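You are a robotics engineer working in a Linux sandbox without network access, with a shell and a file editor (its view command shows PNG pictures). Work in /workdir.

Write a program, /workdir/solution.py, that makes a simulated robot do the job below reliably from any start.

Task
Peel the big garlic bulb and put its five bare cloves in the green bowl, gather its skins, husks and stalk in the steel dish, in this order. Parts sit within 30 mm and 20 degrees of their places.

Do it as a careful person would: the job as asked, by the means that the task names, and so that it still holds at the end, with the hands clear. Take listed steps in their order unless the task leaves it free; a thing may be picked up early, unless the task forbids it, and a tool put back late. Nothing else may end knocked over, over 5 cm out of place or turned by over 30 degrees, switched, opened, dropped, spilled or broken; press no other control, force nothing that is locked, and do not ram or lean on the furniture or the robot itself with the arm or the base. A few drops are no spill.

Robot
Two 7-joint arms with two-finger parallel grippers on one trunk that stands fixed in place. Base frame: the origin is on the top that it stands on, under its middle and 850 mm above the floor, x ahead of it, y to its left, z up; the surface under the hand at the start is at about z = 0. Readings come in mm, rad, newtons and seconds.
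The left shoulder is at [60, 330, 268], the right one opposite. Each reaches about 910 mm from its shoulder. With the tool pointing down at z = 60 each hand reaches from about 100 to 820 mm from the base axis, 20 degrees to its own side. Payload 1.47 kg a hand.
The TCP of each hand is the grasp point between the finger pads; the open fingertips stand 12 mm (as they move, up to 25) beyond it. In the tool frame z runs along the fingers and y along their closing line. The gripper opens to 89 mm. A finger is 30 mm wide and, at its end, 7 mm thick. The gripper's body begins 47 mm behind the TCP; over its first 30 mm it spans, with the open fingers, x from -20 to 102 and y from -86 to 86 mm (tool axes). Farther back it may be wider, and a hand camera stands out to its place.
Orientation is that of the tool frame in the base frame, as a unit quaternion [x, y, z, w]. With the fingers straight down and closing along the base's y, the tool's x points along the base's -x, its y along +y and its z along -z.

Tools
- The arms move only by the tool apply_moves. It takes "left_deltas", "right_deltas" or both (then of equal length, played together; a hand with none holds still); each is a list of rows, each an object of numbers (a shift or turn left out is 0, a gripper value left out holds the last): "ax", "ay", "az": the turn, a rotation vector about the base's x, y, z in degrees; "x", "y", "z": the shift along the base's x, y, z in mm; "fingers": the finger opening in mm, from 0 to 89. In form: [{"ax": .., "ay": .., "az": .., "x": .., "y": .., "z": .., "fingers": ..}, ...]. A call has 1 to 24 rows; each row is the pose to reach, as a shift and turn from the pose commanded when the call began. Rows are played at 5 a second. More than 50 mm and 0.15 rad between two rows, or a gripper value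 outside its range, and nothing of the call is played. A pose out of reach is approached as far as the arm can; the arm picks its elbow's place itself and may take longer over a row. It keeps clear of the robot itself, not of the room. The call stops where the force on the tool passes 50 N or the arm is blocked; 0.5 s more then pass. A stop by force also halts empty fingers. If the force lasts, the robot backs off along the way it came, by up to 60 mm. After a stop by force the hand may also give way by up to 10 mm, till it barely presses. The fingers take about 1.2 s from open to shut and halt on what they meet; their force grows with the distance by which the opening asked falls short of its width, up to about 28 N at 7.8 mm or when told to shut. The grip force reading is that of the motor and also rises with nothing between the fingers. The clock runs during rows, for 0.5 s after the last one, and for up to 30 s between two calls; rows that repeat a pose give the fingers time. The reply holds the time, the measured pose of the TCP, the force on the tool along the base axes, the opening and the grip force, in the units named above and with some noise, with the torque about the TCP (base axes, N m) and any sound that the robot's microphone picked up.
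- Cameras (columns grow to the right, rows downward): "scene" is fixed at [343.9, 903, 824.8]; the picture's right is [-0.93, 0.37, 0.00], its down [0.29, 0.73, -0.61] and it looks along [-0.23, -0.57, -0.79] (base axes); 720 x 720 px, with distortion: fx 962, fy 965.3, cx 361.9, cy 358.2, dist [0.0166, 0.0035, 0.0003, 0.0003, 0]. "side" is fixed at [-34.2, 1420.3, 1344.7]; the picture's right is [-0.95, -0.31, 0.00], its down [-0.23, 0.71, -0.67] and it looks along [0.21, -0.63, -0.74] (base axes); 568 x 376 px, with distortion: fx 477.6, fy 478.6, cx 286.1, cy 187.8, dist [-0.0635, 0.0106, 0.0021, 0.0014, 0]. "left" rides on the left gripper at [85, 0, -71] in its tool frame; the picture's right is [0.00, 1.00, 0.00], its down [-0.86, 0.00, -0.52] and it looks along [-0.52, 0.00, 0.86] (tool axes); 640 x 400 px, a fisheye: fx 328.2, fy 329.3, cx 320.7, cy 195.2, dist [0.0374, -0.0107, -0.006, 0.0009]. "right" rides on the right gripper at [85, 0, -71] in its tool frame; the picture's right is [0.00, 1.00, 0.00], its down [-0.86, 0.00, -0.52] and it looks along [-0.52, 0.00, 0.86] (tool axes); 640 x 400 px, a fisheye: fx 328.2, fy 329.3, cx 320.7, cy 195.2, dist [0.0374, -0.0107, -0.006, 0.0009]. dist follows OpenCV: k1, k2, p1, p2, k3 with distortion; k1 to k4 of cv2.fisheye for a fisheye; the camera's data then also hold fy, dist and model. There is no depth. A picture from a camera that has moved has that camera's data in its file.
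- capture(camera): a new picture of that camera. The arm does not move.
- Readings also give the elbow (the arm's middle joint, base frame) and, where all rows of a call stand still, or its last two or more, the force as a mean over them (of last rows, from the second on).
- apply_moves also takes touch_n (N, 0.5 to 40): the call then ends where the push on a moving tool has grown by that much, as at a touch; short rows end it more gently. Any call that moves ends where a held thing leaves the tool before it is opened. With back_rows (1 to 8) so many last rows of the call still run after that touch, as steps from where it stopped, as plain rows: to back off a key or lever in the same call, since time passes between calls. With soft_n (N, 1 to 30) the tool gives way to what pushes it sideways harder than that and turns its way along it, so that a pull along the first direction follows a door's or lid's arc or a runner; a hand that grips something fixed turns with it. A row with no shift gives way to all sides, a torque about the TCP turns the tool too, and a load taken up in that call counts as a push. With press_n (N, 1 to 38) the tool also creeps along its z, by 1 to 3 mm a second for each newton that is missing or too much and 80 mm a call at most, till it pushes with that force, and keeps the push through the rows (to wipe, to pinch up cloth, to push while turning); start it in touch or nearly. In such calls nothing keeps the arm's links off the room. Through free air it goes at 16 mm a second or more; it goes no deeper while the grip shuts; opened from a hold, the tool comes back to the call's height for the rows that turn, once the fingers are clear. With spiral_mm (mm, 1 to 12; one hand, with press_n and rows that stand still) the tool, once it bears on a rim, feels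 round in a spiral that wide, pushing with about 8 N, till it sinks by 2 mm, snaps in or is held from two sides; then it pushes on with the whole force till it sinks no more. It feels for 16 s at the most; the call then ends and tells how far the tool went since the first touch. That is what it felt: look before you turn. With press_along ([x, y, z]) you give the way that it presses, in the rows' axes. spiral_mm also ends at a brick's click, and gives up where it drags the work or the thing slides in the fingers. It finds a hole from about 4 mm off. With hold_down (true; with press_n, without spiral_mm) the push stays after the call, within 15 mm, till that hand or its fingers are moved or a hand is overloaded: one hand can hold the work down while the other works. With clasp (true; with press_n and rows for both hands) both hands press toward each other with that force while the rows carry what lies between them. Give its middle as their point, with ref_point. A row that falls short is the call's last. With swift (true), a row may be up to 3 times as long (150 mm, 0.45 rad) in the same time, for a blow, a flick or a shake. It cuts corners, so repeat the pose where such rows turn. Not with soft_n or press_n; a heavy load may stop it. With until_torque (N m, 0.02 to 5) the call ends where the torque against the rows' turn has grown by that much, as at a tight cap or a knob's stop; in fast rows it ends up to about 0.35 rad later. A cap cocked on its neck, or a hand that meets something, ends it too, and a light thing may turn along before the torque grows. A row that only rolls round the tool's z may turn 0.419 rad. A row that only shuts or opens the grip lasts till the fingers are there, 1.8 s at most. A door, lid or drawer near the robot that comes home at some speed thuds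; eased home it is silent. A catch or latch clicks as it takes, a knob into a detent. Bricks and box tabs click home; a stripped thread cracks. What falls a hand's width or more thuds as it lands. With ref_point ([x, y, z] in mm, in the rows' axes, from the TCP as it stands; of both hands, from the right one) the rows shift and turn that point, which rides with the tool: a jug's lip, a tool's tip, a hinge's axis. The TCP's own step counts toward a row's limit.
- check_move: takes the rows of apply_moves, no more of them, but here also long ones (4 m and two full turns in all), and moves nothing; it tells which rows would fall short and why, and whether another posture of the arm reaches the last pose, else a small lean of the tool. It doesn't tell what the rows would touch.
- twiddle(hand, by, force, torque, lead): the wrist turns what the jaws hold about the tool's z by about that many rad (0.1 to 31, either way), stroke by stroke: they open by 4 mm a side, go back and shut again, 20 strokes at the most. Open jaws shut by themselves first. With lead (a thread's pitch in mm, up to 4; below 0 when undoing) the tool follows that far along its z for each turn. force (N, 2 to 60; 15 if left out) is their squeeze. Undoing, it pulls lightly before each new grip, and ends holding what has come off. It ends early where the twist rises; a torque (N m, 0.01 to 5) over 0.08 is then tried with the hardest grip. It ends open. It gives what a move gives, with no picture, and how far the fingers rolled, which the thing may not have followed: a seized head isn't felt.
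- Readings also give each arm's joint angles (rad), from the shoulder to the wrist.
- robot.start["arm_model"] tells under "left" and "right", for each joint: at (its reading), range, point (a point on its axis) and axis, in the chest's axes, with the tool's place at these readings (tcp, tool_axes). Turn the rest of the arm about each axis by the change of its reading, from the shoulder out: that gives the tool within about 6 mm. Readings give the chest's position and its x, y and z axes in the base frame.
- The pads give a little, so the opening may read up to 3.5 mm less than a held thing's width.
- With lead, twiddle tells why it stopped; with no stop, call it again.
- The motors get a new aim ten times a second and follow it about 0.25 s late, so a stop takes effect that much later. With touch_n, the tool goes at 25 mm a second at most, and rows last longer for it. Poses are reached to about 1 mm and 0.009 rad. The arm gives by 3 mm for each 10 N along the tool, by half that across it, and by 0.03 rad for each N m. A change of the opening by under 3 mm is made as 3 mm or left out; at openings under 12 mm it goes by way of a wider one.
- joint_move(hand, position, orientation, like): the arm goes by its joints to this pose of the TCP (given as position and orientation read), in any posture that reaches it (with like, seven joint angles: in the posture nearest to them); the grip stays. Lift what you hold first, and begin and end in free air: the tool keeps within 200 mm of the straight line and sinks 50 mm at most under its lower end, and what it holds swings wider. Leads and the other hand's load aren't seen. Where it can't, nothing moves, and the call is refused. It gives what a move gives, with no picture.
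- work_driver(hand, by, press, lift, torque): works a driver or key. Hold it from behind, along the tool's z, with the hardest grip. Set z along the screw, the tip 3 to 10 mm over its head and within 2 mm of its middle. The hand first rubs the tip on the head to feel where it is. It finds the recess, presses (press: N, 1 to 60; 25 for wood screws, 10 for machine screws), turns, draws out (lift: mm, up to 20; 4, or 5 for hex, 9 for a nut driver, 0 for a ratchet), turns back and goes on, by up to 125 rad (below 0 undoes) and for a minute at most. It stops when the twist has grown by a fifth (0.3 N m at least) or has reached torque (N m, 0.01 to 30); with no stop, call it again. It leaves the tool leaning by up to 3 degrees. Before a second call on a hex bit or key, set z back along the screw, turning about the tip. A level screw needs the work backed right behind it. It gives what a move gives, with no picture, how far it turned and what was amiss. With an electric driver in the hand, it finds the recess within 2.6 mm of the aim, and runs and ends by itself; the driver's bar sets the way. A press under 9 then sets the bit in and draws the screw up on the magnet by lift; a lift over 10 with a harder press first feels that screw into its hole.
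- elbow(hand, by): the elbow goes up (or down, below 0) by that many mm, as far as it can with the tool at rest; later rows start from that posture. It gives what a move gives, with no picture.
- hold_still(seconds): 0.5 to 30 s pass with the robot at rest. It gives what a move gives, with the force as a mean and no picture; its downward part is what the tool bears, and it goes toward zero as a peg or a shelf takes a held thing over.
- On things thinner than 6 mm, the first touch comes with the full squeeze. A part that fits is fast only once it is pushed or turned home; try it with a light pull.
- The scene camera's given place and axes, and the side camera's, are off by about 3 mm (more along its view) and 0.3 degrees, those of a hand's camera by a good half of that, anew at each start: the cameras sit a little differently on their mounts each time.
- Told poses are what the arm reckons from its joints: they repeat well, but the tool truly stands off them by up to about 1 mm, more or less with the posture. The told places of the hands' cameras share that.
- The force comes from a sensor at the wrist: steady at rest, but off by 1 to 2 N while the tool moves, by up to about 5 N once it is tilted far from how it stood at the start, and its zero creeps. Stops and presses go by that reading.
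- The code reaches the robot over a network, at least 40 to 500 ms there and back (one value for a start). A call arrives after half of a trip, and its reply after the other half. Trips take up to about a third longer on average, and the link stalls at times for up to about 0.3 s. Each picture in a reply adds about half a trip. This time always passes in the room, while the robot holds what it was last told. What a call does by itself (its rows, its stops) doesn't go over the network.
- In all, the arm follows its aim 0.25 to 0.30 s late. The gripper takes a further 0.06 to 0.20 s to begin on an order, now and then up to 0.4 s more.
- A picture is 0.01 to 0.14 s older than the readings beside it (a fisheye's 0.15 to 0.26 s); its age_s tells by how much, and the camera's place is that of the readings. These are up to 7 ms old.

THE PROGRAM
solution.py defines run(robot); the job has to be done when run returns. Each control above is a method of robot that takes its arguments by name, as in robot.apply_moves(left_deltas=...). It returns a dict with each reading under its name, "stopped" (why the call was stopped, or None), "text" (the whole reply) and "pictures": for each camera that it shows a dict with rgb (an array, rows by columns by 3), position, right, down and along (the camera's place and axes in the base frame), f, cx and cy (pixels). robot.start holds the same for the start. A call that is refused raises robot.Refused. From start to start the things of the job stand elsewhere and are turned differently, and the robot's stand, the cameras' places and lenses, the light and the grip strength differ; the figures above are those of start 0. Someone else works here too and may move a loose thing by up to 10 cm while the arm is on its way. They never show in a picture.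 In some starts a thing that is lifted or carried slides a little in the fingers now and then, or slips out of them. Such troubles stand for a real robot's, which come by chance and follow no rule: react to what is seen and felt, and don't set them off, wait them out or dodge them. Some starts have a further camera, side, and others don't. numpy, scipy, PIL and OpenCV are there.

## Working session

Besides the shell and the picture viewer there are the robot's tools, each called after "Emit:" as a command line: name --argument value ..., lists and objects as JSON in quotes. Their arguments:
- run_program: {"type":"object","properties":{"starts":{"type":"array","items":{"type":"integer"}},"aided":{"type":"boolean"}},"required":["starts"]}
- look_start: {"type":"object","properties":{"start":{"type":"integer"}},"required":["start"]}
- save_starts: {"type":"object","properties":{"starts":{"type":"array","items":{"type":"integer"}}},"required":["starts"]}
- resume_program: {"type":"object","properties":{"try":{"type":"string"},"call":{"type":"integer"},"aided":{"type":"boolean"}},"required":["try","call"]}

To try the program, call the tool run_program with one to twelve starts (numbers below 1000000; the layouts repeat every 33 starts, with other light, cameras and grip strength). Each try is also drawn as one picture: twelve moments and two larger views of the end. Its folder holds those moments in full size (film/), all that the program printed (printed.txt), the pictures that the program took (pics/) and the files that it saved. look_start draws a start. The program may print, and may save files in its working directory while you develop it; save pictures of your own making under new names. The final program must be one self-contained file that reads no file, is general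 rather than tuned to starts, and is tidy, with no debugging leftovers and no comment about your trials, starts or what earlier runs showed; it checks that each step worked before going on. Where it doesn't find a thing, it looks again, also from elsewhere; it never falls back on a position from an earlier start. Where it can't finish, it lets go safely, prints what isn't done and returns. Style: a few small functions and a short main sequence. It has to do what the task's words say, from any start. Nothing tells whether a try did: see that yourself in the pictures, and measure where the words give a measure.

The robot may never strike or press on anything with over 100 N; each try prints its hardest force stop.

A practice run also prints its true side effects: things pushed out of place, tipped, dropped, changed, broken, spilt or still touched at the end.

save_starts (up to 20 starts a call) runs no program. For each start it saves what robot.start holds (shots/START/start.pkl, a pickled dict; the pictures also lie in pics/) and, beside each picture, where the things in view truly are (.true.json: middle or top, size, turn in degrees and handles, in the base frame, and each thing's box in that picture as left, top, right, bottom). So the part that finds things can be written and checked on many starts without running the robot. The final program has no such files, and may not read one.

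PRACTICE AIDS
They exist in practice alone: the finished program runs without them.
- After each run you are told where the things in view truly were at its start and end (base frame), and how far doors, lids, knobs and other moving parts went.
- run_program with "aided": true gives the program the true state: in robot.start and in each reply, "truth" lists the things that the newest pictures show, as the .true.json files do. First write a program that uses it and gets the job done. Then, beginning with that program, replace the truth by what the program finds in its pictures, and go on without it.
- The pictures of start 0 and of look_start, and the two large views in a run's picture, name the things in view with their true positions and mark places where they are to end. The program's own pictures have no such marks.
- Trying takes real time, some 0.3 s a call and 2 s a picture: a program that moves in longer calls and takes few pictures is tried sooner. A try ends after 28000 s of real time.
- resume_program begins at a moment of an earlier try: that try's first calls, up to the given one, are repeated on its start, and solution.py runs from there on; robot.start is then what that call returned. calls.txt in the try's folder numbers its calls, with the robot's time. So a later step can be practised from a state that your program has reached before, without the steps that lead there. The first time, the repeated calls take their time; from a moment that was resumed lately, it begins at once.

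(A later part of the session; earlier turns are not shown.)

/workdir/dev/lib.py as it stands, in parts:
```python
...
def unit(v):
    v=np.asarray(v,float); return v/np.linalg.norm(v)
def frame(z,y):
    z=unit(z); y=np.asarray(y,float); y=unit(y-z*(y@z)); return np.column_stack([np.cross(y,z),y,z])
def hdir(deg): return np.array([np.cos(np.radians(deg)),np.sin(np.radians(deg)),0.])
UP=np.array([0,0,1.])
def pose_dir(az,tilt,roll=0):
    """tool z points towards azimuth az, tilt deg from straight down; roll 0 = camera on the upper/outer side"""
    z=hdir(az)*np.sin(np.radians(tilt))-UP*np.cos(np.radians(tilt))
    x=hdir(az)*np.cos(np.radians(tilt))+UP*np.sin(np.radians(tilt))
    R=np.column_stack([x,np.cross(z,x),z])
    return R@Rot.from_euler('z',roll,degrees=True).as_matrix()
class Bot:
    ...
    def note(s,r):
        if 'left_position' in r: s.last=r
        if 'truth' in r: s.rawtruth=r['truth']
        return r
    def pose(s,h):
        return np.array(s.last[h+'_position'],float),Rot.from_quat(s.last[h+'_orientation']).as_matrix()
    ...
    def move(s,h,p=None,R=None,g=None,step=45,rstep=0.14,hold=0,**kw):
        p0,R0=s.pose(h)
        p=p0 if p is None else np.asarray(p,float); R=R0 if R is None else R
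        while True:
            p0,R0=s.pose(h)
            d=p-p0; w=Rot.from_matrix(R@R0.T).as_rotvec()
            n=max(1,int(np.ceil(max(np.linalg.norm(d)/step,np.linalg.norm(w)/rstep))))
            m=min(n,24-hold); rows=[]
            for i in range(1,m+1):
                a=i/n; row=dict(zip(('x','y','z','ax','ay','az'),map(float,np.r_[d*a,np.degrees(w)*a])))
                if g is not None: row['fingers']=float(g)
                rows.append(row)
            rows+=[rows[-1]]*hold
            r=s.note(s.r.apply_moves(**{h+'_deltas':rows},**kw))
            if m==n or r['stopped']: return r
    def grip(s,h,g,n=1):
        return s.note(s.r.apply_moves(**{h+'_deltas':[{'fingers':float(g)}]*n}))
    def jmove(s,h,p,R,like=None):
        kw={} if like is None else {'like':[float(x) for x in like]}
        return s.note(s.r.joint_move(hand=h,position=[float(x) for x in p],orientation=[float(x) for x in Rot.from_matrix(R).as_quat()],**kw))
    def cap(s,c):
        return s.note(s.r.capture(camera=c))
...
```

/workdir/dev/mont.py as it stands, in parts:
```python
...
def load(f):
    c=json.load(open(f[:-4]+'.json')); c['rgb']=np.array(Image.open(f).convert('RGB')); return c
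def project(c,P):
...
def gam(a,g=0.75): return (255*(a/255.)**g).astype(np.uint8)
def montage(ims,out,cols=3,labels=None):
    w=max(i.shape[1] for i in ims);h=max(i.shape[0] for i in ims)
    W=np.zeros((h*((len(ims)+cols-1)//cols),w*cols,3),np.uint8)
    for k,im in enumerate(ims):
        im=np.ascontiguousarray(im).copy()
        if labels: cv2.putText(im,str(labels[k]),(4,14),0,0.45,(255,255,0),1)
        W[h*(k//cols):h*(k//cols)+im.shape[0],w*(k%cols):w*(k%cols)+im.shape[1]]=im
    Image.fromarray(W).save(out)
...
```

```bash
cd /workdir; cat > dev/kin.py <<'E'
def rotm(a,t):
    K=np.array([[0,-a[2],a[1]],[a[2],0,-a[0]],[-a[1],a[0],0]])
    return np.eye(3)+np.sin(t)*K+(1-np.cos(t))*K@K
class Kin:
    def __init__(s,start,hand):
        m=start['arm_model'][hand]; c=np.array(start['chest position'],float)
        s.hand=hand; s.q0=np.array(m['at']); s.lim=np.array(m['range']); s.pt=np.array(m['point'])+c
        s.ax=np.array([unit(a) for a in m['axis']]); s.tcp=np.array(m['tcp'])+c; s.R0=Rot.from_matrix(np.array(m['tool_axes']).T).as_matrix()
    def fk(s,q):
        R=np.eye(3);t=np.zeros(3);P=[];A=[];F=[]
        for i in range(7):
            P.append(R@s.pt[i]+t);A.append(R@s.ax[i])
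            Ri=rotm(s.ax[i],q[i]-s.q0[i]); t=t+R@(s.pt[i]-Ri@s.pt[i]); R=R@Ri; F.append((R,t))
        s.frames=F
        return R@s.tcp+t,R@s.R0,np.array(P),np.array(A)
    def ik(s,p,R,q,it=60,j3=0.0,w3=1.0):
        q=np.array(q,float)
        for _ in range(it):
            p1,R1,P,A=s.fk(q)
            e=np.r_[(p-p1)/300,Rot.from_matrix(R@R1.T).as_rotvec()]
            J=np.vstack([np.cross(A,p1-P).T/300,A.T])
            Ji=J.T@np.linalg.inv(J@J.T+1e-4*np.eye(6))
            g=np.zeros(7); g[2]=w3*(j3-q[2])
            m=0.35; g+=3*(np.maximum(s.lim[:,0]+m-q,0)-np.maximum(q-s.lim[:,1]+m,0))
            dq=Ji@e+0.5*(np.eye(7)-Ji@J)@g
            dq*=min(1,0.4/np.abs(dq).max()); q=np.clip(q+dq,s.lim[:,0],s.lim[:,1])
            if np.abs(dq).max()<2e-4:break
        p1,R1,P,A=s.fk(q)
        return q,np.linalg.norm(p-p1)+300*Rot.from_matrix(R@R1.T).magnitude()
    def natural(s,p,R,j3=0.0):
        d=p-s.pt[0]; sg=s.ax[0][2]; best=None
        for q7 in(0,2,-2):
            q,e=s.ik(p,R,[sg*np.arctan2(d[1],d[0]),-0.1,0,2.2,0,1.1,q7],j3=j3)
            c=e*10+np.abs(q[[2,4]]).sum()
            if best is None or c<best[0]:best=(c,q,e)
        return best[1],best[2]
E
cat > dev/t2.py <<'E'
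exec(open('dev/lib.py').read());exec(open('dev/kin.py').read())
import pickle
np.set_printoptions(precision=2,suppress=True,linewidth=200)
s=pickle.load(open('shots/9/start.pkl','rb'))
K={h:Kin(s,h) for h in('left','right')}
print(K['left'].fk([1.84, -1.663, -2.129, 2.927, -2.615, 0.574, 0.562])[0],[226.8, 2.4, 95.7])
print(K['right'].fk([2.454, -1.194, -1.447, 2.609, -1.272, 1.311, -3.016])[0],[236.5, -46.9, 68.7])
for h in K:
    p,R,P,A=K[h].fk(np.zeros(7)); print(h,p,R,P,A,sep='\n')
for W in([230,0,80],[330,0,80]):
  for tilt in(0,30,45,60):
    for roll in(0,180):
        R=pose_dir(90,tilt,roll); q,e=K['right'].natural(np.array(W,float),R); print(W,tilt,roll,q,round(e,1),K['right'].fk(q)[2][[3,5]].round(0).tolist())
E
python3 dev/t2.py
```

```text
[225.77   2.08  96.77] [226.8, 2.4, 95.7]
[236.77 -47.29  68.64] [236.5, -46.9, 68.7]
left
[ -41.1   329.99 1150.49]
[[-1. -0. -0.]
 [ 0. -1.  0.]
 [-0.  0.  1.]]
[[  60.    330.    268.2 ]
 [  60.    330.    268.2 ]
 [  59.99  330.02  561.23]
 [ 112.44  329.98  561.22]
 [  34.93  329.99  903.71]
 [  34.93  329.99  903.71]
 [ -41.12  329.97 1000.69]]
[[ 0.  0. -1.]
 [-0.  1.  0.]
 [ 0. -0. -1.]
 [-0.  1. -0.]
 [-0. -0. -1.]
 [ 0.  1.  0.]
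 [ 0. -0. -1.]]
right
[ -40.97 -330.06 1150.48]
[[-1. -0.  0.]
 [ 0. -1.  0.]
 [ 0.  0.  1.]]
[[  60.   -330.    268.2 ]
 [  60.   -330.    268.2 ]
 [  60.09 -329.99  561.22]
 [ 112.57 -330.02  561.18]
 [  35.04 -330.02  903.63]
 [  35.04 -330.02  903.63]
 [ -40.97 -330.06 1000.68]]
[[ 0.  0.  1.]
 [ 0.  1.  0.]
 [ 0. -0.  1.]
 [ 0.  1. -0.]
 [ 0.  0.  1.]
 [ 0.  1.  0.]
 [ 0.  0.  1.]]
[230, 0, 80] 0 0 [ 1.1  -0.06 -0.    2.59 -0.    0.61 -0.48] 0.0 [[76.0, -298.0, 564.0], [195.0, -68.0, 327.0]]
[230, 0, 80] 0 180 [ 1.09 -0.06  0.    2.59  0.    0.61  2.67] 0.0 [[76.0, -298.0, 564.0], [195.0, -68.0, 327.0]]
[230, 0, 80] 30 0 [ 1.16 -0.14 -0.    2.78  1.48  0.2  -1.84] 0.0 [[64.0, -321.0, 566.0], [157.0, -106.0, 304.0]]
[230, 0, 80] 30 180 [ 1.16 -0.14 -0.    2.78  1.48  0.2   1.31] 0.0 [[64.0, -321.0, 566.0], [157.0, -106.0, 304.0]]
[230, 0, 80] 45 0 [ 0.55  0.23 -0.01  2.9  -1.05 -0.78  0.02] 0.0 [[160.0, -270.0, 542.0], [232.0, -228.0, 201.0]]
[230, 0, 80] 45 180 [ 1.01 -0.15 -0.    2.81  2.06  0.44  0.62] 0.0 [[64.0, -323.0, 566.0], [186.0, -131.0, 298.0]]
[230, 0, 80] 60 0 [ 0.52  0.55 -0.02  2.9  -0.95 -1.22 -0.28] 0.0 [[233.0, -233.0, 490.0], [209.0, -250.0, 140.0]]
[230, 0, 80] 60 180 [ 0.81 -0.09 -0.    2.9   2.19  0.83  0.31] 0.0 [[79.0, -311.0, 565.0], [207.0, -178.0, 266.0]]
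[330, 0, 80] 0 0 [ 0.88  0.1   0.    2.39 -0.    0.64 -0.69] 0.0 [[112.0, -266.0, 554.0], [282.0, -59.0, 327.0]]
[330, 0, 80] 0 180 [ 0.88  0.1   0.    2.39 -0.    0.64  2.46] 0.0 [[112.0, -266.0, 554.0], [282.0, -59.0, 327.0]]
[330, 0, 80] 30 0 [ 0.85  0.02 -0.    2.59  1.23  0.36 -1.86] 0.0 [[99.0, -286.0, 560.0], [257.0, -105.0, 305.0]]
[330, 0, 80] 30 180 [0.85 0.02 0.   2.59 1.23 0.36 1.28] 0.0 [[99.0, -286.0, 560.0], [257.0, -105.0, 305.0]]
[330, 0, 80] 45 0 [ 0.34  0.39 -0.    2.53 -1.46 -0.73  0.32] 0.0 [[210.0, -277.0, 520.0], [354.0, -226.0, 204.0]]
[330, 0, 80] 45 180 [ 0.73  0.04 -0.    2.61  1.72  0.56  0.73] 0.0 [[107.0, -288.0, 559.0], [279.0, -134.0, 295.0]]
[330, 0, 80] 60 0 [ 0.28  0.6   0.    2.56 -1.28 -1.05 -0.02] 0.0 [[260.0, -272.0, 481.0], [329.0, -252.0, 138.0]]
[330, 0, 80] 60 180 [ 0.56  0.11 -0.    2.65  1.89  0.88  0.41] 0.0 [[132.0, -285.0, 554.0], [299.0, -179.0, 264.0]]
```

```bash
cd /workdir; cat >> dev/kin.py <<'E'
class Dev(Bot):
    def __init__(s,robot,start=None):
        super().__init__(robot)
        import pickle
        st0=robot.start if 'arm_model' in robot.start else pickle.load(open('/workdir/shots/9/start.pkl','rb'))
        s.K={h:Kin(st0,h) for h in('left','right')}
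        s.f=open('log.txt','w')
    def go(s,h,p,R,j3=0.0):
        q,e=s.K[h].natural(np.asarray(p,float),R,j3)
        s.log('go',h,np.round(q,2),round(e,1))
        r=s.jmove(h,p,R,q); return r
    def log(s,*a): print(*a,file=s.f,flush=True)
    def brief(s,tag,h,q=False):
        r=s.last
        s.log(tag,h[0],'t',r['clock'],'p',r[h+'_position'],'F',r[h+'_contact_force'],'M',r[h+'_moment'],'gap',r[h+'_finger_gap'],'gf',r[h+'_finger_force'],r[h+'_joint angles'] if q else '',r['stopped'] or '', [v for k,v in r.items() if 'sound' in k or 'heard' in k] or '')
    def st(s,keys=('garlic',)):
        out=[]
        for x in s.rawtruth:
            if any(k in x['name'] for k in keys) and 'board' not in x['name']: out.append('%s %d,%d,%d y%d t%d'%(x['name'].split()[-1][:2],*x['centre'],x['yaw'],x['tilt']))
        s.log('    '+' | '.join(out))
E
cat > dev/e4.py <<'E'
def run(robot):
    b=Dev(robot)
    c=robot.start['pictures']['scene']
    b.move('left',[380,450,330])
    M=c['position']+c['along']*650+c['down']*30
    v=unit(M-c['position']); z=unit(-UP+v*v[2])
    out=[]
    for g in(89,20):
      for y in(v,-v,np.cross(v,z),-np.cross(v,z)):
        R=frame(z,y); P=M+z*110
        b.grip('right',g)
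        try: b.go('right',P,R)
        except robot.Refused as e: b.log(e); continue
        b.brief('at','right',1); b.cap('scene'); p,R=b.pose('right'); out.append([p.tolist(),R.tolist(),g])
    json.dump(out,open('poses.json','w'))
E
cat dev/lib.py dev/kin.py dev/e4.py > solution.py
```

```text
(no output)
```

Emit:
run_program --starts '[24]' --aided true

```text
start 24: the program ran to its end; ended at 40 s after 25 calls; force stops 0; side effects: none; picture: runs/007_start24/film.png
truly, at the start (base frame, mm): bowl middle [296.0, 290.0, 34.0], turned -18.0 degrees; steel dish middle [228.0, -170.0, 30.0], turned 156.0 degrees; purple garlic husk middle [224.0, 121.0, 38.0], turned 88.0 degrees; purple garlic husk middle [213.0, 106.0, 38.0], turned 88.0 degrees; purple garlic husk middle [222.0, 89.0, 38.0], turned 88.0 degrees; purple garlic husk middle [244.0, 91.0, 38.0], turned 88.0 degrees; purple garlic husk middle [245.0, 117.0, 38.0], turned 88.0 degrees; big garlic skin middle [230.0, 121.0, 32.0], turned 88.0 degrees; big garlic skin middle [229.0, 89.0, 32.0], turned 88.0 degrees; big garlic stalk middle [230.0, 105.0, 52.0], turned 88.0 degrees; little garlic board middle [230.0, 105.0, 4.0], turned 88.0 degrees
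truly, at the end (base frame, mm): bowl middle [296.0, 290.0, 34.0], turned -18.0 degrees; steel dish middle [228.0, -170.0, 30.0], turned 156.0 degrees; purple garlic husk middle [224.0, 121.0, 38.0], turned 88.0 degrees; purple garlic husk middle [213.0, 106.0, 38.0], turned 88.0 degrees; purple garlic husk middle [222.0, 89.0, 38.0], turned 88.0 degrees; purple garlic husk middle [244.0, 91.0, 38.0], turned 88.0 degrees; purple garlic husk middle [245.0, 117.0, 38.0], turned 88.0 degrees; big garlic skin middle [230.0, 121.0, 32.0], turned 88.0 degrees; big garlic skin middle [229.0, 89.0, 32.0], turned 88.0 degrees; big garlic stalk middle [230.0, 105.0, 52.0], turned 88.0 degrees; little garlic board middle [230.0, 105.0, 4.0], turned 88.0 degrees
```

```bash
cd /workdir; D=$(ls -d runs/* | tail -1); cat $D/log.txt; cat > dev/t3.py <<'E'
from mont import *
import glob
D=sorted(glob.glob('runs/*'))[-1]
P=json.load(open(D+'/poses.json')); F=sorted(glob.glob(D+'/pics/*_scene.png'))[1:]
ims=[]
for (p,R,g),f in zip(P,F):
    c=load(f);p=np.array(p);R=np.array(R); v=p-c['position']
    k=0 if abs(R[:,1]@v)>abs(R[:,0]@v) else 1
    S=1.8; a,z=np.meshgrid(np.arange(-130*S,130*S)/S,np.arange(-300*S,40*S)/S)
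    uv=project(c,p+a.reshape(-1,1)*R[:,k]+z.reshape(-1,1)*R[:,2]).reshape(*a.shape,2).astype(np.float32)
    im=gam(cv2.remap(c['rgb'],uv[...,0],uv[...,1],cv2.INTER_CUBIC),0.6).copy()
    ov=im.copy()
    for t in range(-120,121,20): cv2.line(ov,(int((t+130)*S),0),(int((t+130)*S),999),(255,0,0) if t%100==0 else (0,255,255))
    for t in range(-300,41,20): cv2.line(ov,(0,int((t+300)*S)),(999,int((t+300)*S)),(255,0,0) if t%100==0 else (0,255,255))
    ims.append(cv2.addWeighted(im,0.75,ov,0.25,0))
montage(ims,'out/m.png',4)
E
python3 dev/t3.py
```

```text
go right [ 0.69  0.17  0.    2.25 -0.97  0.77 -2.69] 0.0
at r t 4.6 p [495.9, -93.7, 122.7] F [-0.2, 0.0, 0.7] M [0.03, 0.03, 0.01] gap 88.8 gf 0.0 [0.661, 0.175, 0.035, 2.25, -0.974, 0.778, -2.69]  
go right [ 0.69  0.17  0.    2.25 -0.97  0.77  0.45] 0.0
at r t 10.2 p [496.2, -94.0, 122.8] F [-0.3, -0.6, 0.9] M [0.09, 0.04, 0.05] gap 88.8 gf 0.1 [0.681, 0.176, 0.014, 2.25, -0.972, 0.777, 0.452]  
go right [ 0.69  0.17  0.    2.25 -0.97  0.77  2.02] 0.0
at r t 14.1 p [496.2, -94.2, 122.9] F [-0.5, -0.2, 0.8] M [0.05, 0.0, 0.04] gap 88.8 gf 0.2 [0.744, 0.175, -0.052, 2.253, -0.963, 0.766, 2.016]  
go right [ 0.69  0.17  0.    2.25 -0.97  0.77 -1.12] 0.0
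at r t 19.7 p [496.0, -94.0, 122.2] F [-0.5, -0.2, 0.8] M [0.05, -0.02, 0.03] gap 88.8 gf 0.0 [0.646, 0.176, 0.049, 2.25, -0.976, 0.778, -1.117]  
go right [ 0.69  0.17  0.    2.25 -0.97  0.77 -2.69] 0.0
at r t 24.6 p [496.1, -94.0, 122.5] F [-0.4, -0.2, 0.7] M [0.04, -0.01, 0.03] gap 19.9 gf 0.1 [0.635, 0.175, 0.058, 2.251, -0.976, 0.775, -2.69]  
go right [ 0.69  0.17  0.    2.25 -0.97  0.77  0.45] 0.0
at r t 30.2 p [495.5, -93.5, 122.3] F [-0.5, -0.2, 0.5] M [0.03, -0.01, 0.03] gap 19.9 gf 0.1 [0.752, 0.175, -0.059, 2.255, -0.963, 0.764, 0.447]  
go right [ 0.69  0.17  0.    2.25 -0.97  0.77  2.02] 0.0
at r t 34.1 p [496.1, -93.6, 122.9] F [-0.4, 0.1, 0.8] M [0.01, 0.0, 0.0] gap 19.9 gf 0.0 [0.717, 0.173, -0.026, 2.253, -0.967, 0.764, 2.019]  
go right [ 0.69  0.17  0.    2.25 -0.97  0.77 -1.12] 0.0
at r t 39.7 p [496.1, -93.6, 122.6] F [-0.2, -0.3, 0.5] M [0.05, 0.01, 0.01] gap 19.9 gf 0.0 [0.625, 0.176, 0.07, 2.25, -0.976, 0.78, -1.121]  
```

View /workdir/out/m.png

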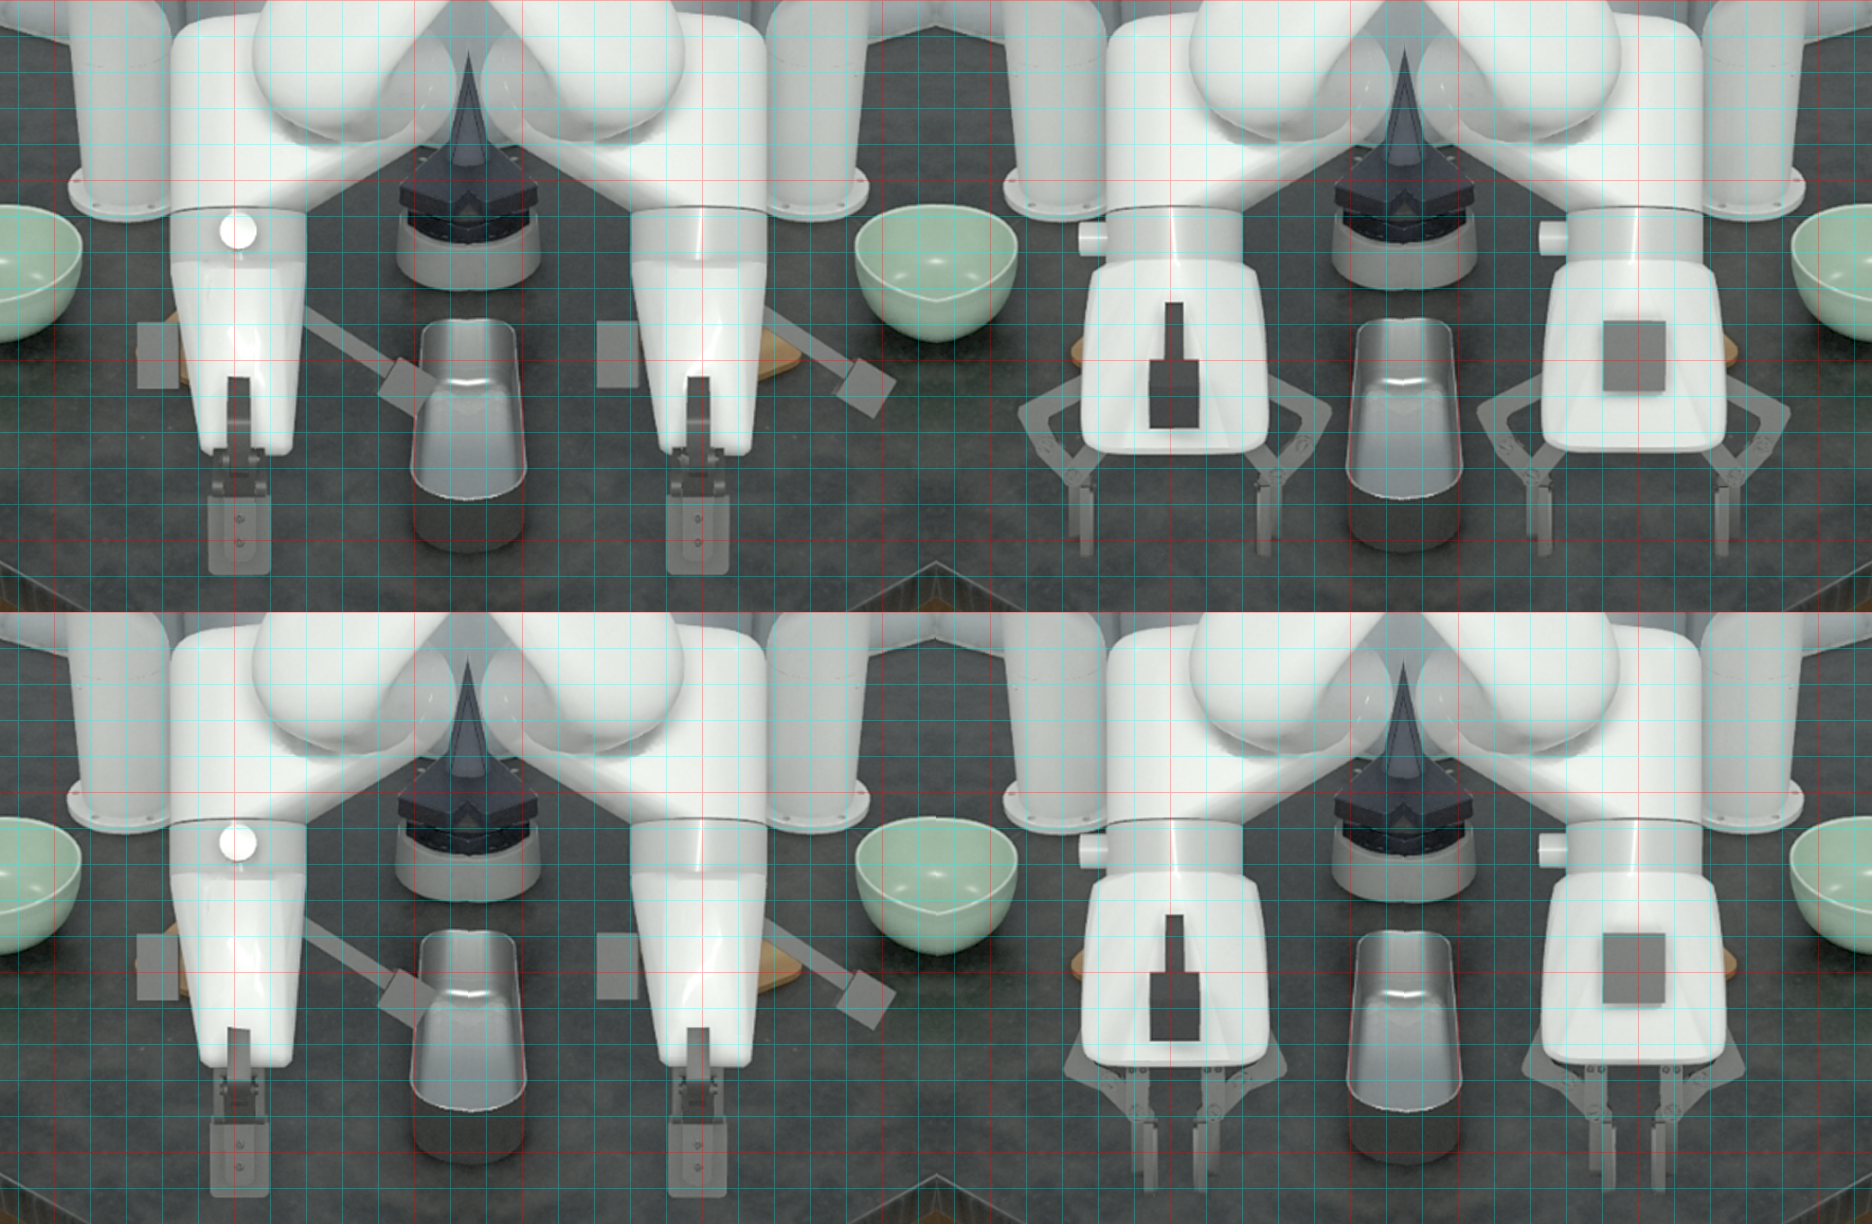

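```bash
cd /workdir; cat > dev/e5.py <<'E'
def run(robot):
    b=Dev(robot)
    G=np.array([229,-11,0.]); a=-78
    RL=pose_dir(a,40,180); T=G+[0,0,80]+hdir(a)*6; PL=T-RL[:,2]*25
    b.go('left',PL-RL[:,2]*80+[0,0,60],RL); b.brief('watch','left',1)
    b.move('left',PL-RL[:,2]*40,RL,g=30); 
    b.move('left',PL,RL,step=15,hold=2); b.brief('at','left',1); b.cap('left')
    b.grip('left',0); b.brief('grip','left'); b.cap('left'); b.st()
    R=pose_dir(a+180,30,180)
    T=G+hdir(a)*34+[0,0,48]; P=T-R[:,2]*25
    b.go('right',P-R[:,2]*120+hdir(a)*20,R); b.brief('above','right',1)
    b.move('right',P-R[:,2]*50,R,g=28); b.brief('above','right',1); b.cap('right'); b.cap('scene')
    b.move('right',P,R,g=28,step=15,hold=2); b.brief('down','right',1); b.cap('right'); b.st()
    b.grip('right',0); b.brief('grip','right'); b.cap('right'); b.st()
    for i in range(10):
        b.move('right',P+hdir(a)*2*(i+1),R,step=2,hold=2); b.brief('out','right'); b.brief('   ','left'); b.cap('right'); b.st()
    b.cap('left')
E
cat dev/lib.py dev/kin.py dev/e5.py > solution.py
```

```text
(no output)
```

Emit:
run_program --starts '[9]' --aided true

```text
start 9: the program ran to its end; ended at 44 s after 35 calls; force stops 0; side effects: big garlic is still touched; picture: runs/008_start9/film.png
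truly, at the start (base frame, mm): bowl middle [217.0, -211.0, 34.0], turned -115.0 degrees; steel dish middle [254.0, 211.0, 30.0], turned 60.0 degrees; purple garlic husk middle [239.0, -25.0, 38.0], turned -78.0 degrees; purple garlic husk middle [245.0, -8.0, 38.0], turned -78.0 degrees; purple garlic husk middle [233.0, 6.0, 38.0], turned -78.0 degrees; purple garlic husk middle [212.0, -2.0, 38.0], turned -78.0 degrees; purple garlic husk middle [217.0, -27.0, 38.0], turned -78.0 degrees; big garlic skin middle [232.0, -27.0, 32.0], turned -78.0 degrees; big garlic skin middle [226.0, 4.0, 32.0], turned -78.0 degrees; big garlic stalk middle [229.0, -11.0, 52.0], turned -78.0 degrees; little garlic board middle [229.0, -11.0, 4.0], turned -78.0 degrees
truly, at the end (base frame, mm): bowl middle [217.0, -211.0, 34.0], turned -115.0 degrees; steel dish middle [254.0, 211.0, 30.0], turned 60.0 degrees; purple garlic husk middle [240.0, -25.0, 38.0], turned -78.0 degrees; purple garlic husk middle [246.0, -8.0, 38.0], turned -78.0 degrees; purple garlic husk middle [233.0, 6.0, 38.0], turned -78.0 degrees; purple garlic husk middle [212.0, -1.0, 38.0], turned -78.0 degrees; purple garlic husk middle [218.0, -27.0, 38.0], turned -78.0 degrees; big garlic skin middle [233.0, -26.0, 32.0], turned -79.0 degrees; big garlic skin middle [226.0, 4.0, 32.0], turned -78.0 degrees; big garlic stalk middle [230.0, -11.0, 52.0], turned -78.0 degrees; little garlic board middle [229.0, -11.0, 4.0], turned -78.0 degrees
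```

```bash
cd /workdir; D=$(ls -d runs/* | tail -1); cat $D/log.txt; python3 dev/mont.py $(ls $D/pics/*.png | grep -v 000_ | sed -n '2p;3p;5,6p;9p;16,17p;12p;4p') 
```

```text
go left [ 0.9  -1.03  0.11  3.07  0.69  0.54  2.27] 0.0
watch l t 6.3 p [216.5, 48.6, 220.6] F [0.1, 0.0, -0.2] M [-0.01, 0.01, -0.01] gap 88.8 gf 0.2 [0.867, -1.033, 0.152, 3.063, 0.74, 0.552, 2.238]  
at l t 10.4 p [227.4, -1.0, 99.1] F [-0.1, 0.2, 0.1] M [0.0, -0.01, 0.01] gap 30.0 gf 0.0 [0.833, -0.229, 0.361, 2.782, 2.182, 0.218, 0.867]  
grip l t 12.3 p [227.4, -0.9, 99.1] F [-0.2, 0.2, -0.1] M [-0.04, -0.03, 0.02] gap 9.7 gf 28.3   
    hu 240,-25,38 y-78 t0 | hu 246,-8,38 y-78 t0 | hu 233,6,38 y-78 t0 | hu 212,-2,38 y-78 t0 | hu 218,-27,38 y-78 t0 | sk 233,-26,32 y-78 t0 | sk 226,4,32 y-78 t0 | st 230,-11,52 y-78 t0
go right [ 0.4  -0.78  0.03  2.92  0.65  0.99  1.42] 0.0
above r t 18.2 p [255.5, -134.9, 173.7] F [0.8, 1.0, -1.2] M [-0.03, 0.13, 0.06] gap 88.8 gf 0.0 [0.386, -0.784, 0.044, 2.923, 0.667, 0.993, 1.405]  
above r t 19.9 p [243.3, -80.8, 112.6] F [0.9, 1.1, -1.4] M [-0.04, 0.13, 0.07] gap 27.5 gf 0.1 [0.59, -0.501, 0.176, 2.944, 0.986, 0.639, 1.321]  
down r t 22.6 p [238.9, -55.8, 70.2] F [0.4, 0.8, -1.4] M [-0.01, 0.07, 0.03] gap 27.5 gf 0.1 [0.703, -0.239, 0.202, 2.878, 1.278, 0.461, 1.1]  
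    hu 239,-25,38 y-78 t0 | hu 246,-8,38 y-78 t0 | hu 233,6,38 y-78 t0 | hu 212,-2,38 y-78 t0 | hu 217,-27,38 y-78 t0 | sk 233,-27,32 y-78 t0 | sk 226,4,32 y-78 t0 | st 229,-11,52 y-78 t0
grip r t 24.5 p [239.2, -56.0, 70.6] F [1.2, 0.5, 0.0] M [0.01, 0.19, 0.07] gap 18.1 gf 27.8   
    hu 239,-25,38 y-78 t0 | hu 245,-8,38 y-78 t0 | hu 233,6,38 y-78 t0 | hu 212,-2,38 y-78 t0 | hu 217,-27,38 y-78 t0 | sk 232,-27,31 y-79 t1 | sk 226,4,32 y-78 t0 | st 229,-11,52 y-78 t0
out r t 26.5 p [239.6, -59.5, 71.3] F [0.8, -1.6, 5.7] M [0.14, 0.17, 0.07] gap 0.0 gf 22.0   
    l t 26.5 p [227.2, -1.0, 99.1] F [-0.3, 0.3, 0.6] M [0.02, 0.0, -0.01] gap 9.7 gf 27.6   
    hu 239,-25,38 y-79 t1 | hu 246,-8,38 y-78 t0 | hu 233,6,38 y-78 t0 | hu 212,-1,38 y-78 t0 | hu 218,-27,38 y-78 t0 | sk 233,-26,32 y-79 t1 | sk 226,4,32 y-78 t0 | st 230,-11,52 y-78 t0
out r t 28.2 p [239.6, -59.6, 71.1] F [0.0, 0.0, 7.2] M [0.12, 0.16, 0.09] gap 0.0 gf 22.3   
    l t 28.2 p [227.3, -1.0, 99.1] F [-0.2, 0.3, 1.6] M [0.16, -0.04, 0.05] gap 9.7 gf 27.8   
    hu 240,-25,38 y-78 t1 | hu 246,-8,38 y-78 t0 | hu 233,6,38 y-78 t0 | hu 212,-1,38 y-78 t0 | hu 218,-27,38 y-78 t0 | sk 233,-26,32 y-79 t2 | sk 226,4,32 y-78 t0 | st 230,-11,52 y-78 t0
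out r t 30.1 p [240.1, -61.6, 69.6] F [0.8, 0.8, 6.8] M [0.14, 0.2, 0.08] gap 0.0 gf 22.1   
    l t 30.1 p [227.3, -1.1, 99.1] F [0.4, -0.4, 1.0] M [0.09, -0.03, 0.02] gap 9.7 gf 28.0   
    hu 240,-25,38 y-78 t1 | hu 246,-8,38 y-78 t1 | hu 233,6,38 y-78 t1 | hu 212,-1,38 y-78 t1 | hu 218,-27,38 y-78 t1 | sk 233,-26,32 y-79 t2 | sk 226,4,32 y-78 t1 | st 230,-11,52 y-78 t1
out r t 32.2 p [240.1, -64.7, 68.4] F [1.3, 1.1, 0.4] M [0.0, 0.13, 0.05] gap 0.0 gf 22.8  stopped in row 4 (right hand): the held thing left the tool; the commanded pose is now the measured one 
    l t 32.2 p [227.2, -0.9, 99.1] F [-0.3, 0.2, 0.6] M [-0.01, -0.04, 0.0] gap 9.7 gf 28.1  stopped in row 4 (right hand): the held thing left the tool; the commanded pose is now the measured one 
    hu 239,-25,38 y-78 t1 | hu 246,-7,38 y-78 t0 | hu 233,6,38 y-78 t1 | hu 212,-1,38 y-78 t1 | hu 218,-26,38 y-78 t0 | sk 233,-26,32 y-79 t1 | sk 226,5,32 y-78 t0 | st 230,-11,52 y-78 t0
out r t 34.2 p [240.2, -66.0, 69.4] F [1.0, 0.9, -1.4] M [-0.01, 0.15, 0.07] gap 0.0 gf 22.8   
    l t 34.2 p [227.3, -0.9, 99.1] F [-0.3, 0.5, 0.5] M [-0.02, -0.02, 0.02] gap 9.7 gf 27.7   
    hu 239,-25,38 y-78 t0 | hu 246,-8,38 y-78 t0 | hu 233,6,38 y-78 t1 | hu 212,-1,38 y-78 t1 | hu 218,-26,38 y-78 t0 | sk 233,-26,32 y-79 t0 | sk 226,5,32 y-78 t0 | st 230,-11,52 y-78 t0
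out r t 36.1 p [241.7, -67.6, 69.2] F [0.7, 0.7, -1.5] M [0.01, 0.11, 0.04] gap 0.0 gf 22.8   
    l t 36.1 p [227.3, -1.0, 99.1] F [-0.3, 0.4, -0.1] M [-0.05, -0.04, 0.02] gap 9.7 gf 27.8   
    hu 240,-25,38 y-78 t0 | hu 246,-8,38 y-78 t0 | hu 233,6,38 y-78 t1 | hu 212,-1,38 y-78 t1 | hu 218,-26,38 y-78 t0 | sk 233,-26,32 y-79 t0 | sk 226,5,32 y-78 t0 | st 230,-11,52 y-78 t0
out r t 38.0 p [241.5, -70.6, 70.2] F [0.8, 0.9, -1.4] M [-0.02, 0.14, 0.06] gap 0.0 gf 23.1   
    l t 38.0 p [227.3, -1.0, 99.1] F [-0.1, 0.5, 0.3] M [-0.02, -0.02, 0.0] gap 9.7 gf 28.0   
    hu 240,-25,38 y-78 t0 | hu 246,-8,38 y-78 t0 | hu 233,6,38 y-78 t1 | hu 212,-1,38 y-78 t1 | hu 218,-27,38 y-78 t0 | sk 233,-26,32 y-79 t0 | sk 226,5,32 y-78 t0 | st 230,-11,52 y-78 t0
out r t 39.8 p [242.6, -72.5, 70.1] F [1.1, 0.8, -1.3] M [-0.02, 0.16, 0.09] gap 0.0 gf 23.0   
    l t 39.8 p [227.3, -1.0, 99.1] F [-0.1, 0.1, 0.2] M [0.0, -0.02, 0.01] gap 9.7 gf 27.8   
    hu 240,-25,38 y-78 t0 | hu 246,-8,38 y-78 t0 | hu 233,6,38 y-78 t0 | hu 212,-1,38 y-78 t1 | hu 218,-27,38 y-78 t0 | sk 233,-26,32 y-79 t0 | sk 226,4,32 y-78 t0 | st 230,-11,52 y-78 t0
out r t 41.5 p [242.5, -74.0, 69.2] F [0.7, 0.7, -1.1] M [-0.01, 0.1, 0.03] gap 0.0 gf 22.5   
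    l t 41.5 p [227.3, -1.0, 99.1] F [-0.2, 0.4, 0.1] M [-0.04, -0.03, 0.01] gap 9.7 gf 27.7   
    hu 240,-25,38 y-78 t0 | hu 246,-8,38 y-78 t0 | hu 233,6,38 y-78 t0 | hu 212,-1,38 y-78 t1 | hu 218,-27,38 y-78 t0 | sk 233,-26,32 y-79 t0 | sk 226,4,32 y-78 t0 | st 230,-11,52 y-78 t0
out r t 43.5 p [242.1, -76.1, 70.2] F [0.8, 1.0, -1.4] M [-0.02, 0.13, 0.06] gap 0.0 gf 22.6   
    l t 43.5 p [227.3, -1.0, 99.1] F [-0.1, 0.1, 0.4] M [0.02, -0.01, 0.0] gap 9.7 gf 27.6   
    hu 240,-25,38 y-78 t0 | hu 246,-8,38 y-78 t0 | hu 233,6,38 y-78 t0 | hu 212,-1,38 y-78 t1 | hu 218,-27,38 y-78 t0 | sk 233,-26,32 y-79 t0 | sk 226,4,32 y-78 t0 | st 230,-11,52 y-78 t0
```

View /workdir/out/m.png

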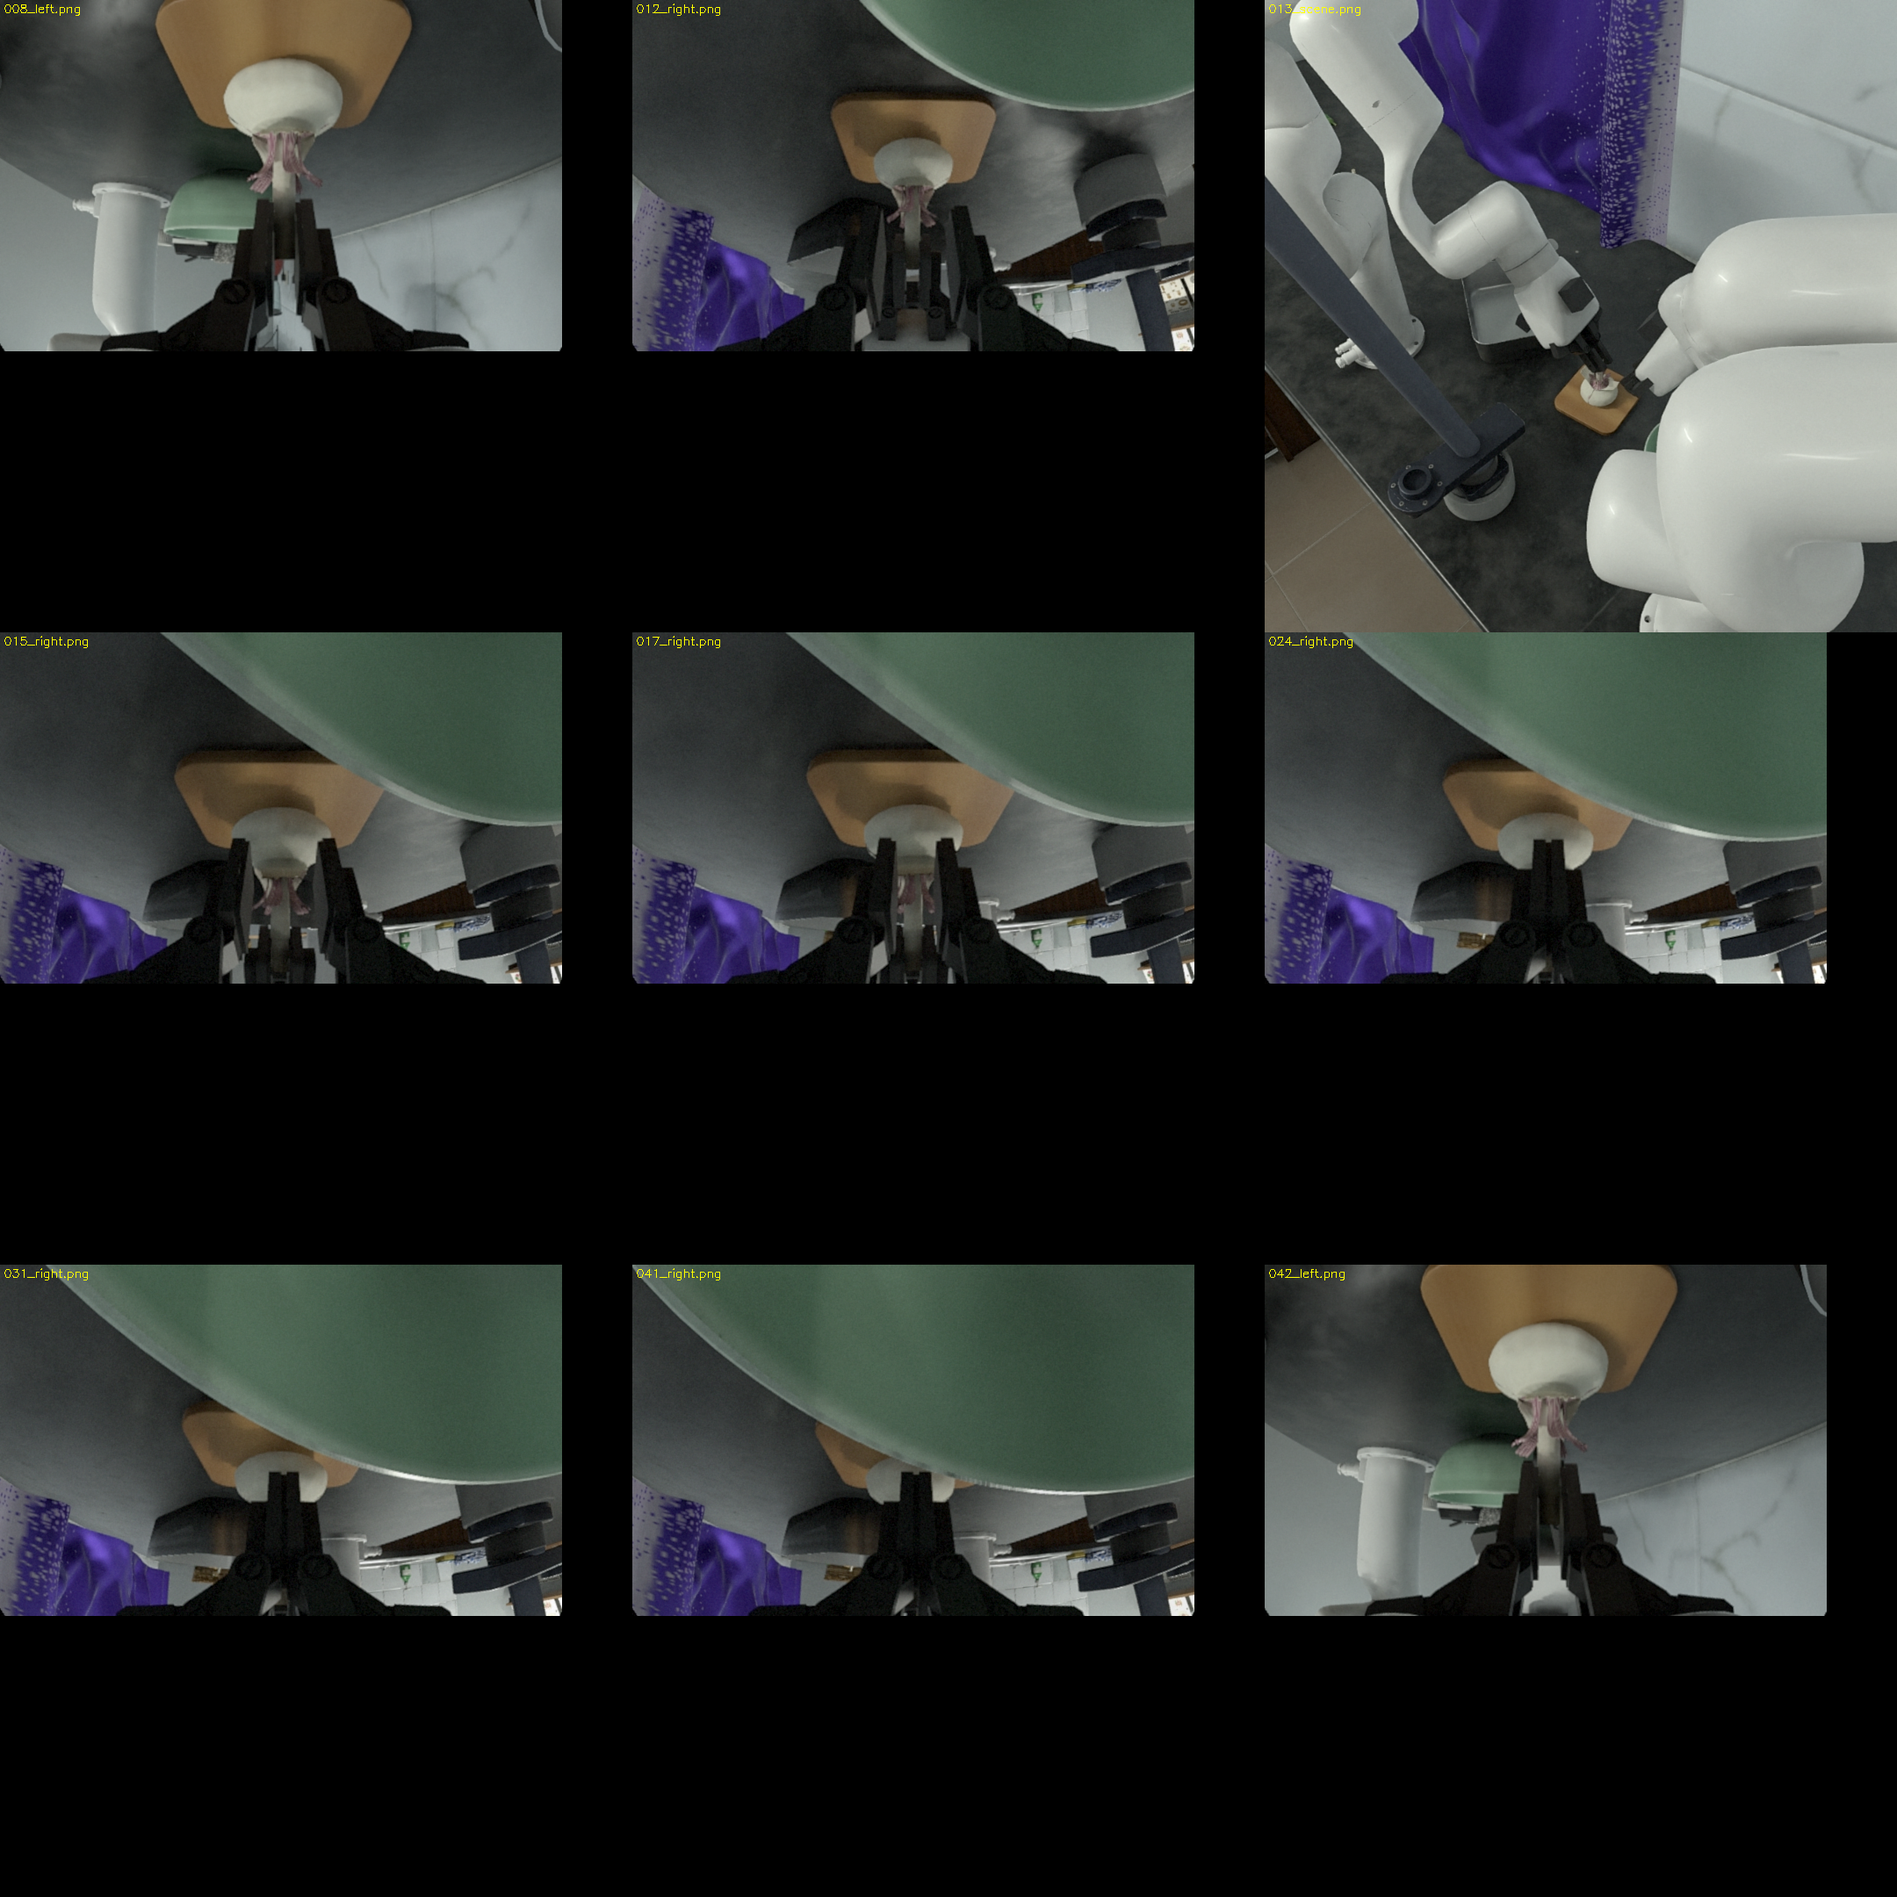

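```bash
cd /workdir; python3 - <<'E'
s=open('dev/lib.py').read()
s=s.replace("""        p0,R0=s.pose(h)
        p=p0 if""","""        p0,R0=s.cmd[h]
        p=p0 if""").replace("""            p0,R0=s.pose(h)
            d=p-p0""","""            p0,R0=s.cmd[h]
            d=p-p0""").replace("""            if m==n or r['stopped']: return r""","""            s.cmd[h]=s.pose(h) if r['stopped'] else (p0+d*m/n,Rot.from_rotvec(w*m/n).as_matrix()@R0)
            if m==n or r['stopped']: return r""").replace("""        return s.note(s.r.joint_move(hand=h,position=[float(x) for x in p],orientation=[float(x) for x in Rot.from_matrix(R).as_quat()],**kw))""","""        r=s.note(s.r.joint_move(hand=h,position=[float(x) for x in p],orientation=[float(x) for x in Rot.from_matrix(R).as_quat()],**kw))
        s.cmd[h]=s.pose(h); return r""")
open('dev/lib.py','w').write(s)
s=open('dev/kin.py').read()
s=s.replace("'p',r[h+'_position'],'F'","'p',r[h+'_position'],'e',np.round(s.pose(h)[0]-s.cmd[h][0],1).tolist(),'F'")
open('dev/kin.py','w').write(s)
E
cat > dev/e6.py <<'E'
def run(robot):
    b=Dev(robot)
    G=np.array([229.5,-11,0.]); a=-78
    R=pose_dir(a+180,30,180)
    T=G+hdir(a)*27+[0,0,41]; P=T-R[:,2]*25
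    b.move('right',P-R[:,2]*30,R,g=28)
    b.move('right',P,R,g=28,step=10,hold=2); b.brief('down','right',1); b.cap('right'); b.st()
    b.grip('right',0); b.brief('grip','right'); b.cap('right'); b.st()
    for i in range(8):
        b.move('right',P+(hdir(a)+UP*0.3)*2*(i+1),R,step=2,hold=2); b.brief('out','right'); b.brief('   ','left'); b.cap('right'); b.st(['skin','stalk'])
    b.cap('left')
E
cat dev/lib.py dev/kin.py dev/e6.py > solution.py; head -12 runs/008_start9/calls.txt
```

```text
1 6.3 s joint_move
2 8.6 s apply_moves
3 10.4 s apply_moves
4 10.7 s capture
5 12.3 s apply_moves
6 12.6 s capture
7 18.2 s joint_move
8 19.9 s apply_moves
9 20.1 s capture
10 20.5 s capture
11 22.6 s apply_moves
12 22.8 s capture
```

Emit:
resume_program --try "runs/008_start9" --call 8 --aided true

```text
start 9: the program ran to its end; ended at 41 s after 22 calls; force stops 0; side effects: big garlic is still touched; big skin is still touched; picture: runs/009_start9/film.png
truly, at the start (base frame, mm): bowl middle [217.0, -211.0, 34.0], turned -115.0 degrees; steel dish middle [254.0, 211.0, 30.0], turned 60.0 degrees; purple garlic husk middle [239.0, -25.0, 38.0], turned -78.0 degrees; purple garlic husk middle [245.0, -8.0, 38.0], turned -78.0 degrees; purple garlic husk middle [233.0, 6.0, 38.0], turned -78.0 degrees; purple garlic husk middle [212.0, -2.0, 38.0], turned -78.0 degrees; purple garlic husk middle [217.0, -27.0, 38.0], turned -78.0 degrees; big garlic skin middle [232.0, -27.0, 32.0], turned -78.0 degrees; big garlic skin middle [226.0, 4.0, 32.0], turned -78.0 degrees; big garlic stalk middle [229.0, -11.0, 52.0], turned -78.0 degrees; little garlic board middle [229.0, -11.0, 4.0], turned -78.0 degrees
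truly, at the end (base frame, mm): bowl middle [217.0, -211.0, 34.0], turned -115.0 degrees; big garlic clove middle [241.0, -40.0, 29.0], turned -78.0 degrees; big garlic clove middle [245.0, -10.0, 26.0], turned -78.0 degrees; steel dish middle [254.0, 211.0, 30.0], turned 60.0 degrees; purple garlic husk middle [242.0, -41.0, 41.0], turned -78.0 degrees; purple garlic husk middle [246.0, -9.0, 38.0], turned -79.0 degrees; purple garlic husk middle [233.0, 4.0, 38.0], turned -78.0 degrees; purple garlic husk middle [213.0, -3.0, 38.0], turned -78.0 degrees; purple garlic husk middle [218.0, -28.0, 39.0], turned -78.0 degrees; big garlic skin middle [235.0, -42.0, 35.0], turned -78.0 degrees; big garlic skin middle [227.0, 2.0, 32.0], turned -78.0 degrees; big garlic stalk middle [230.0, -12.0, 52.0], turned -78.0 degrees; little garlic board middle [229.0, -11.0, 4.0], turned -78.0 degrees
```

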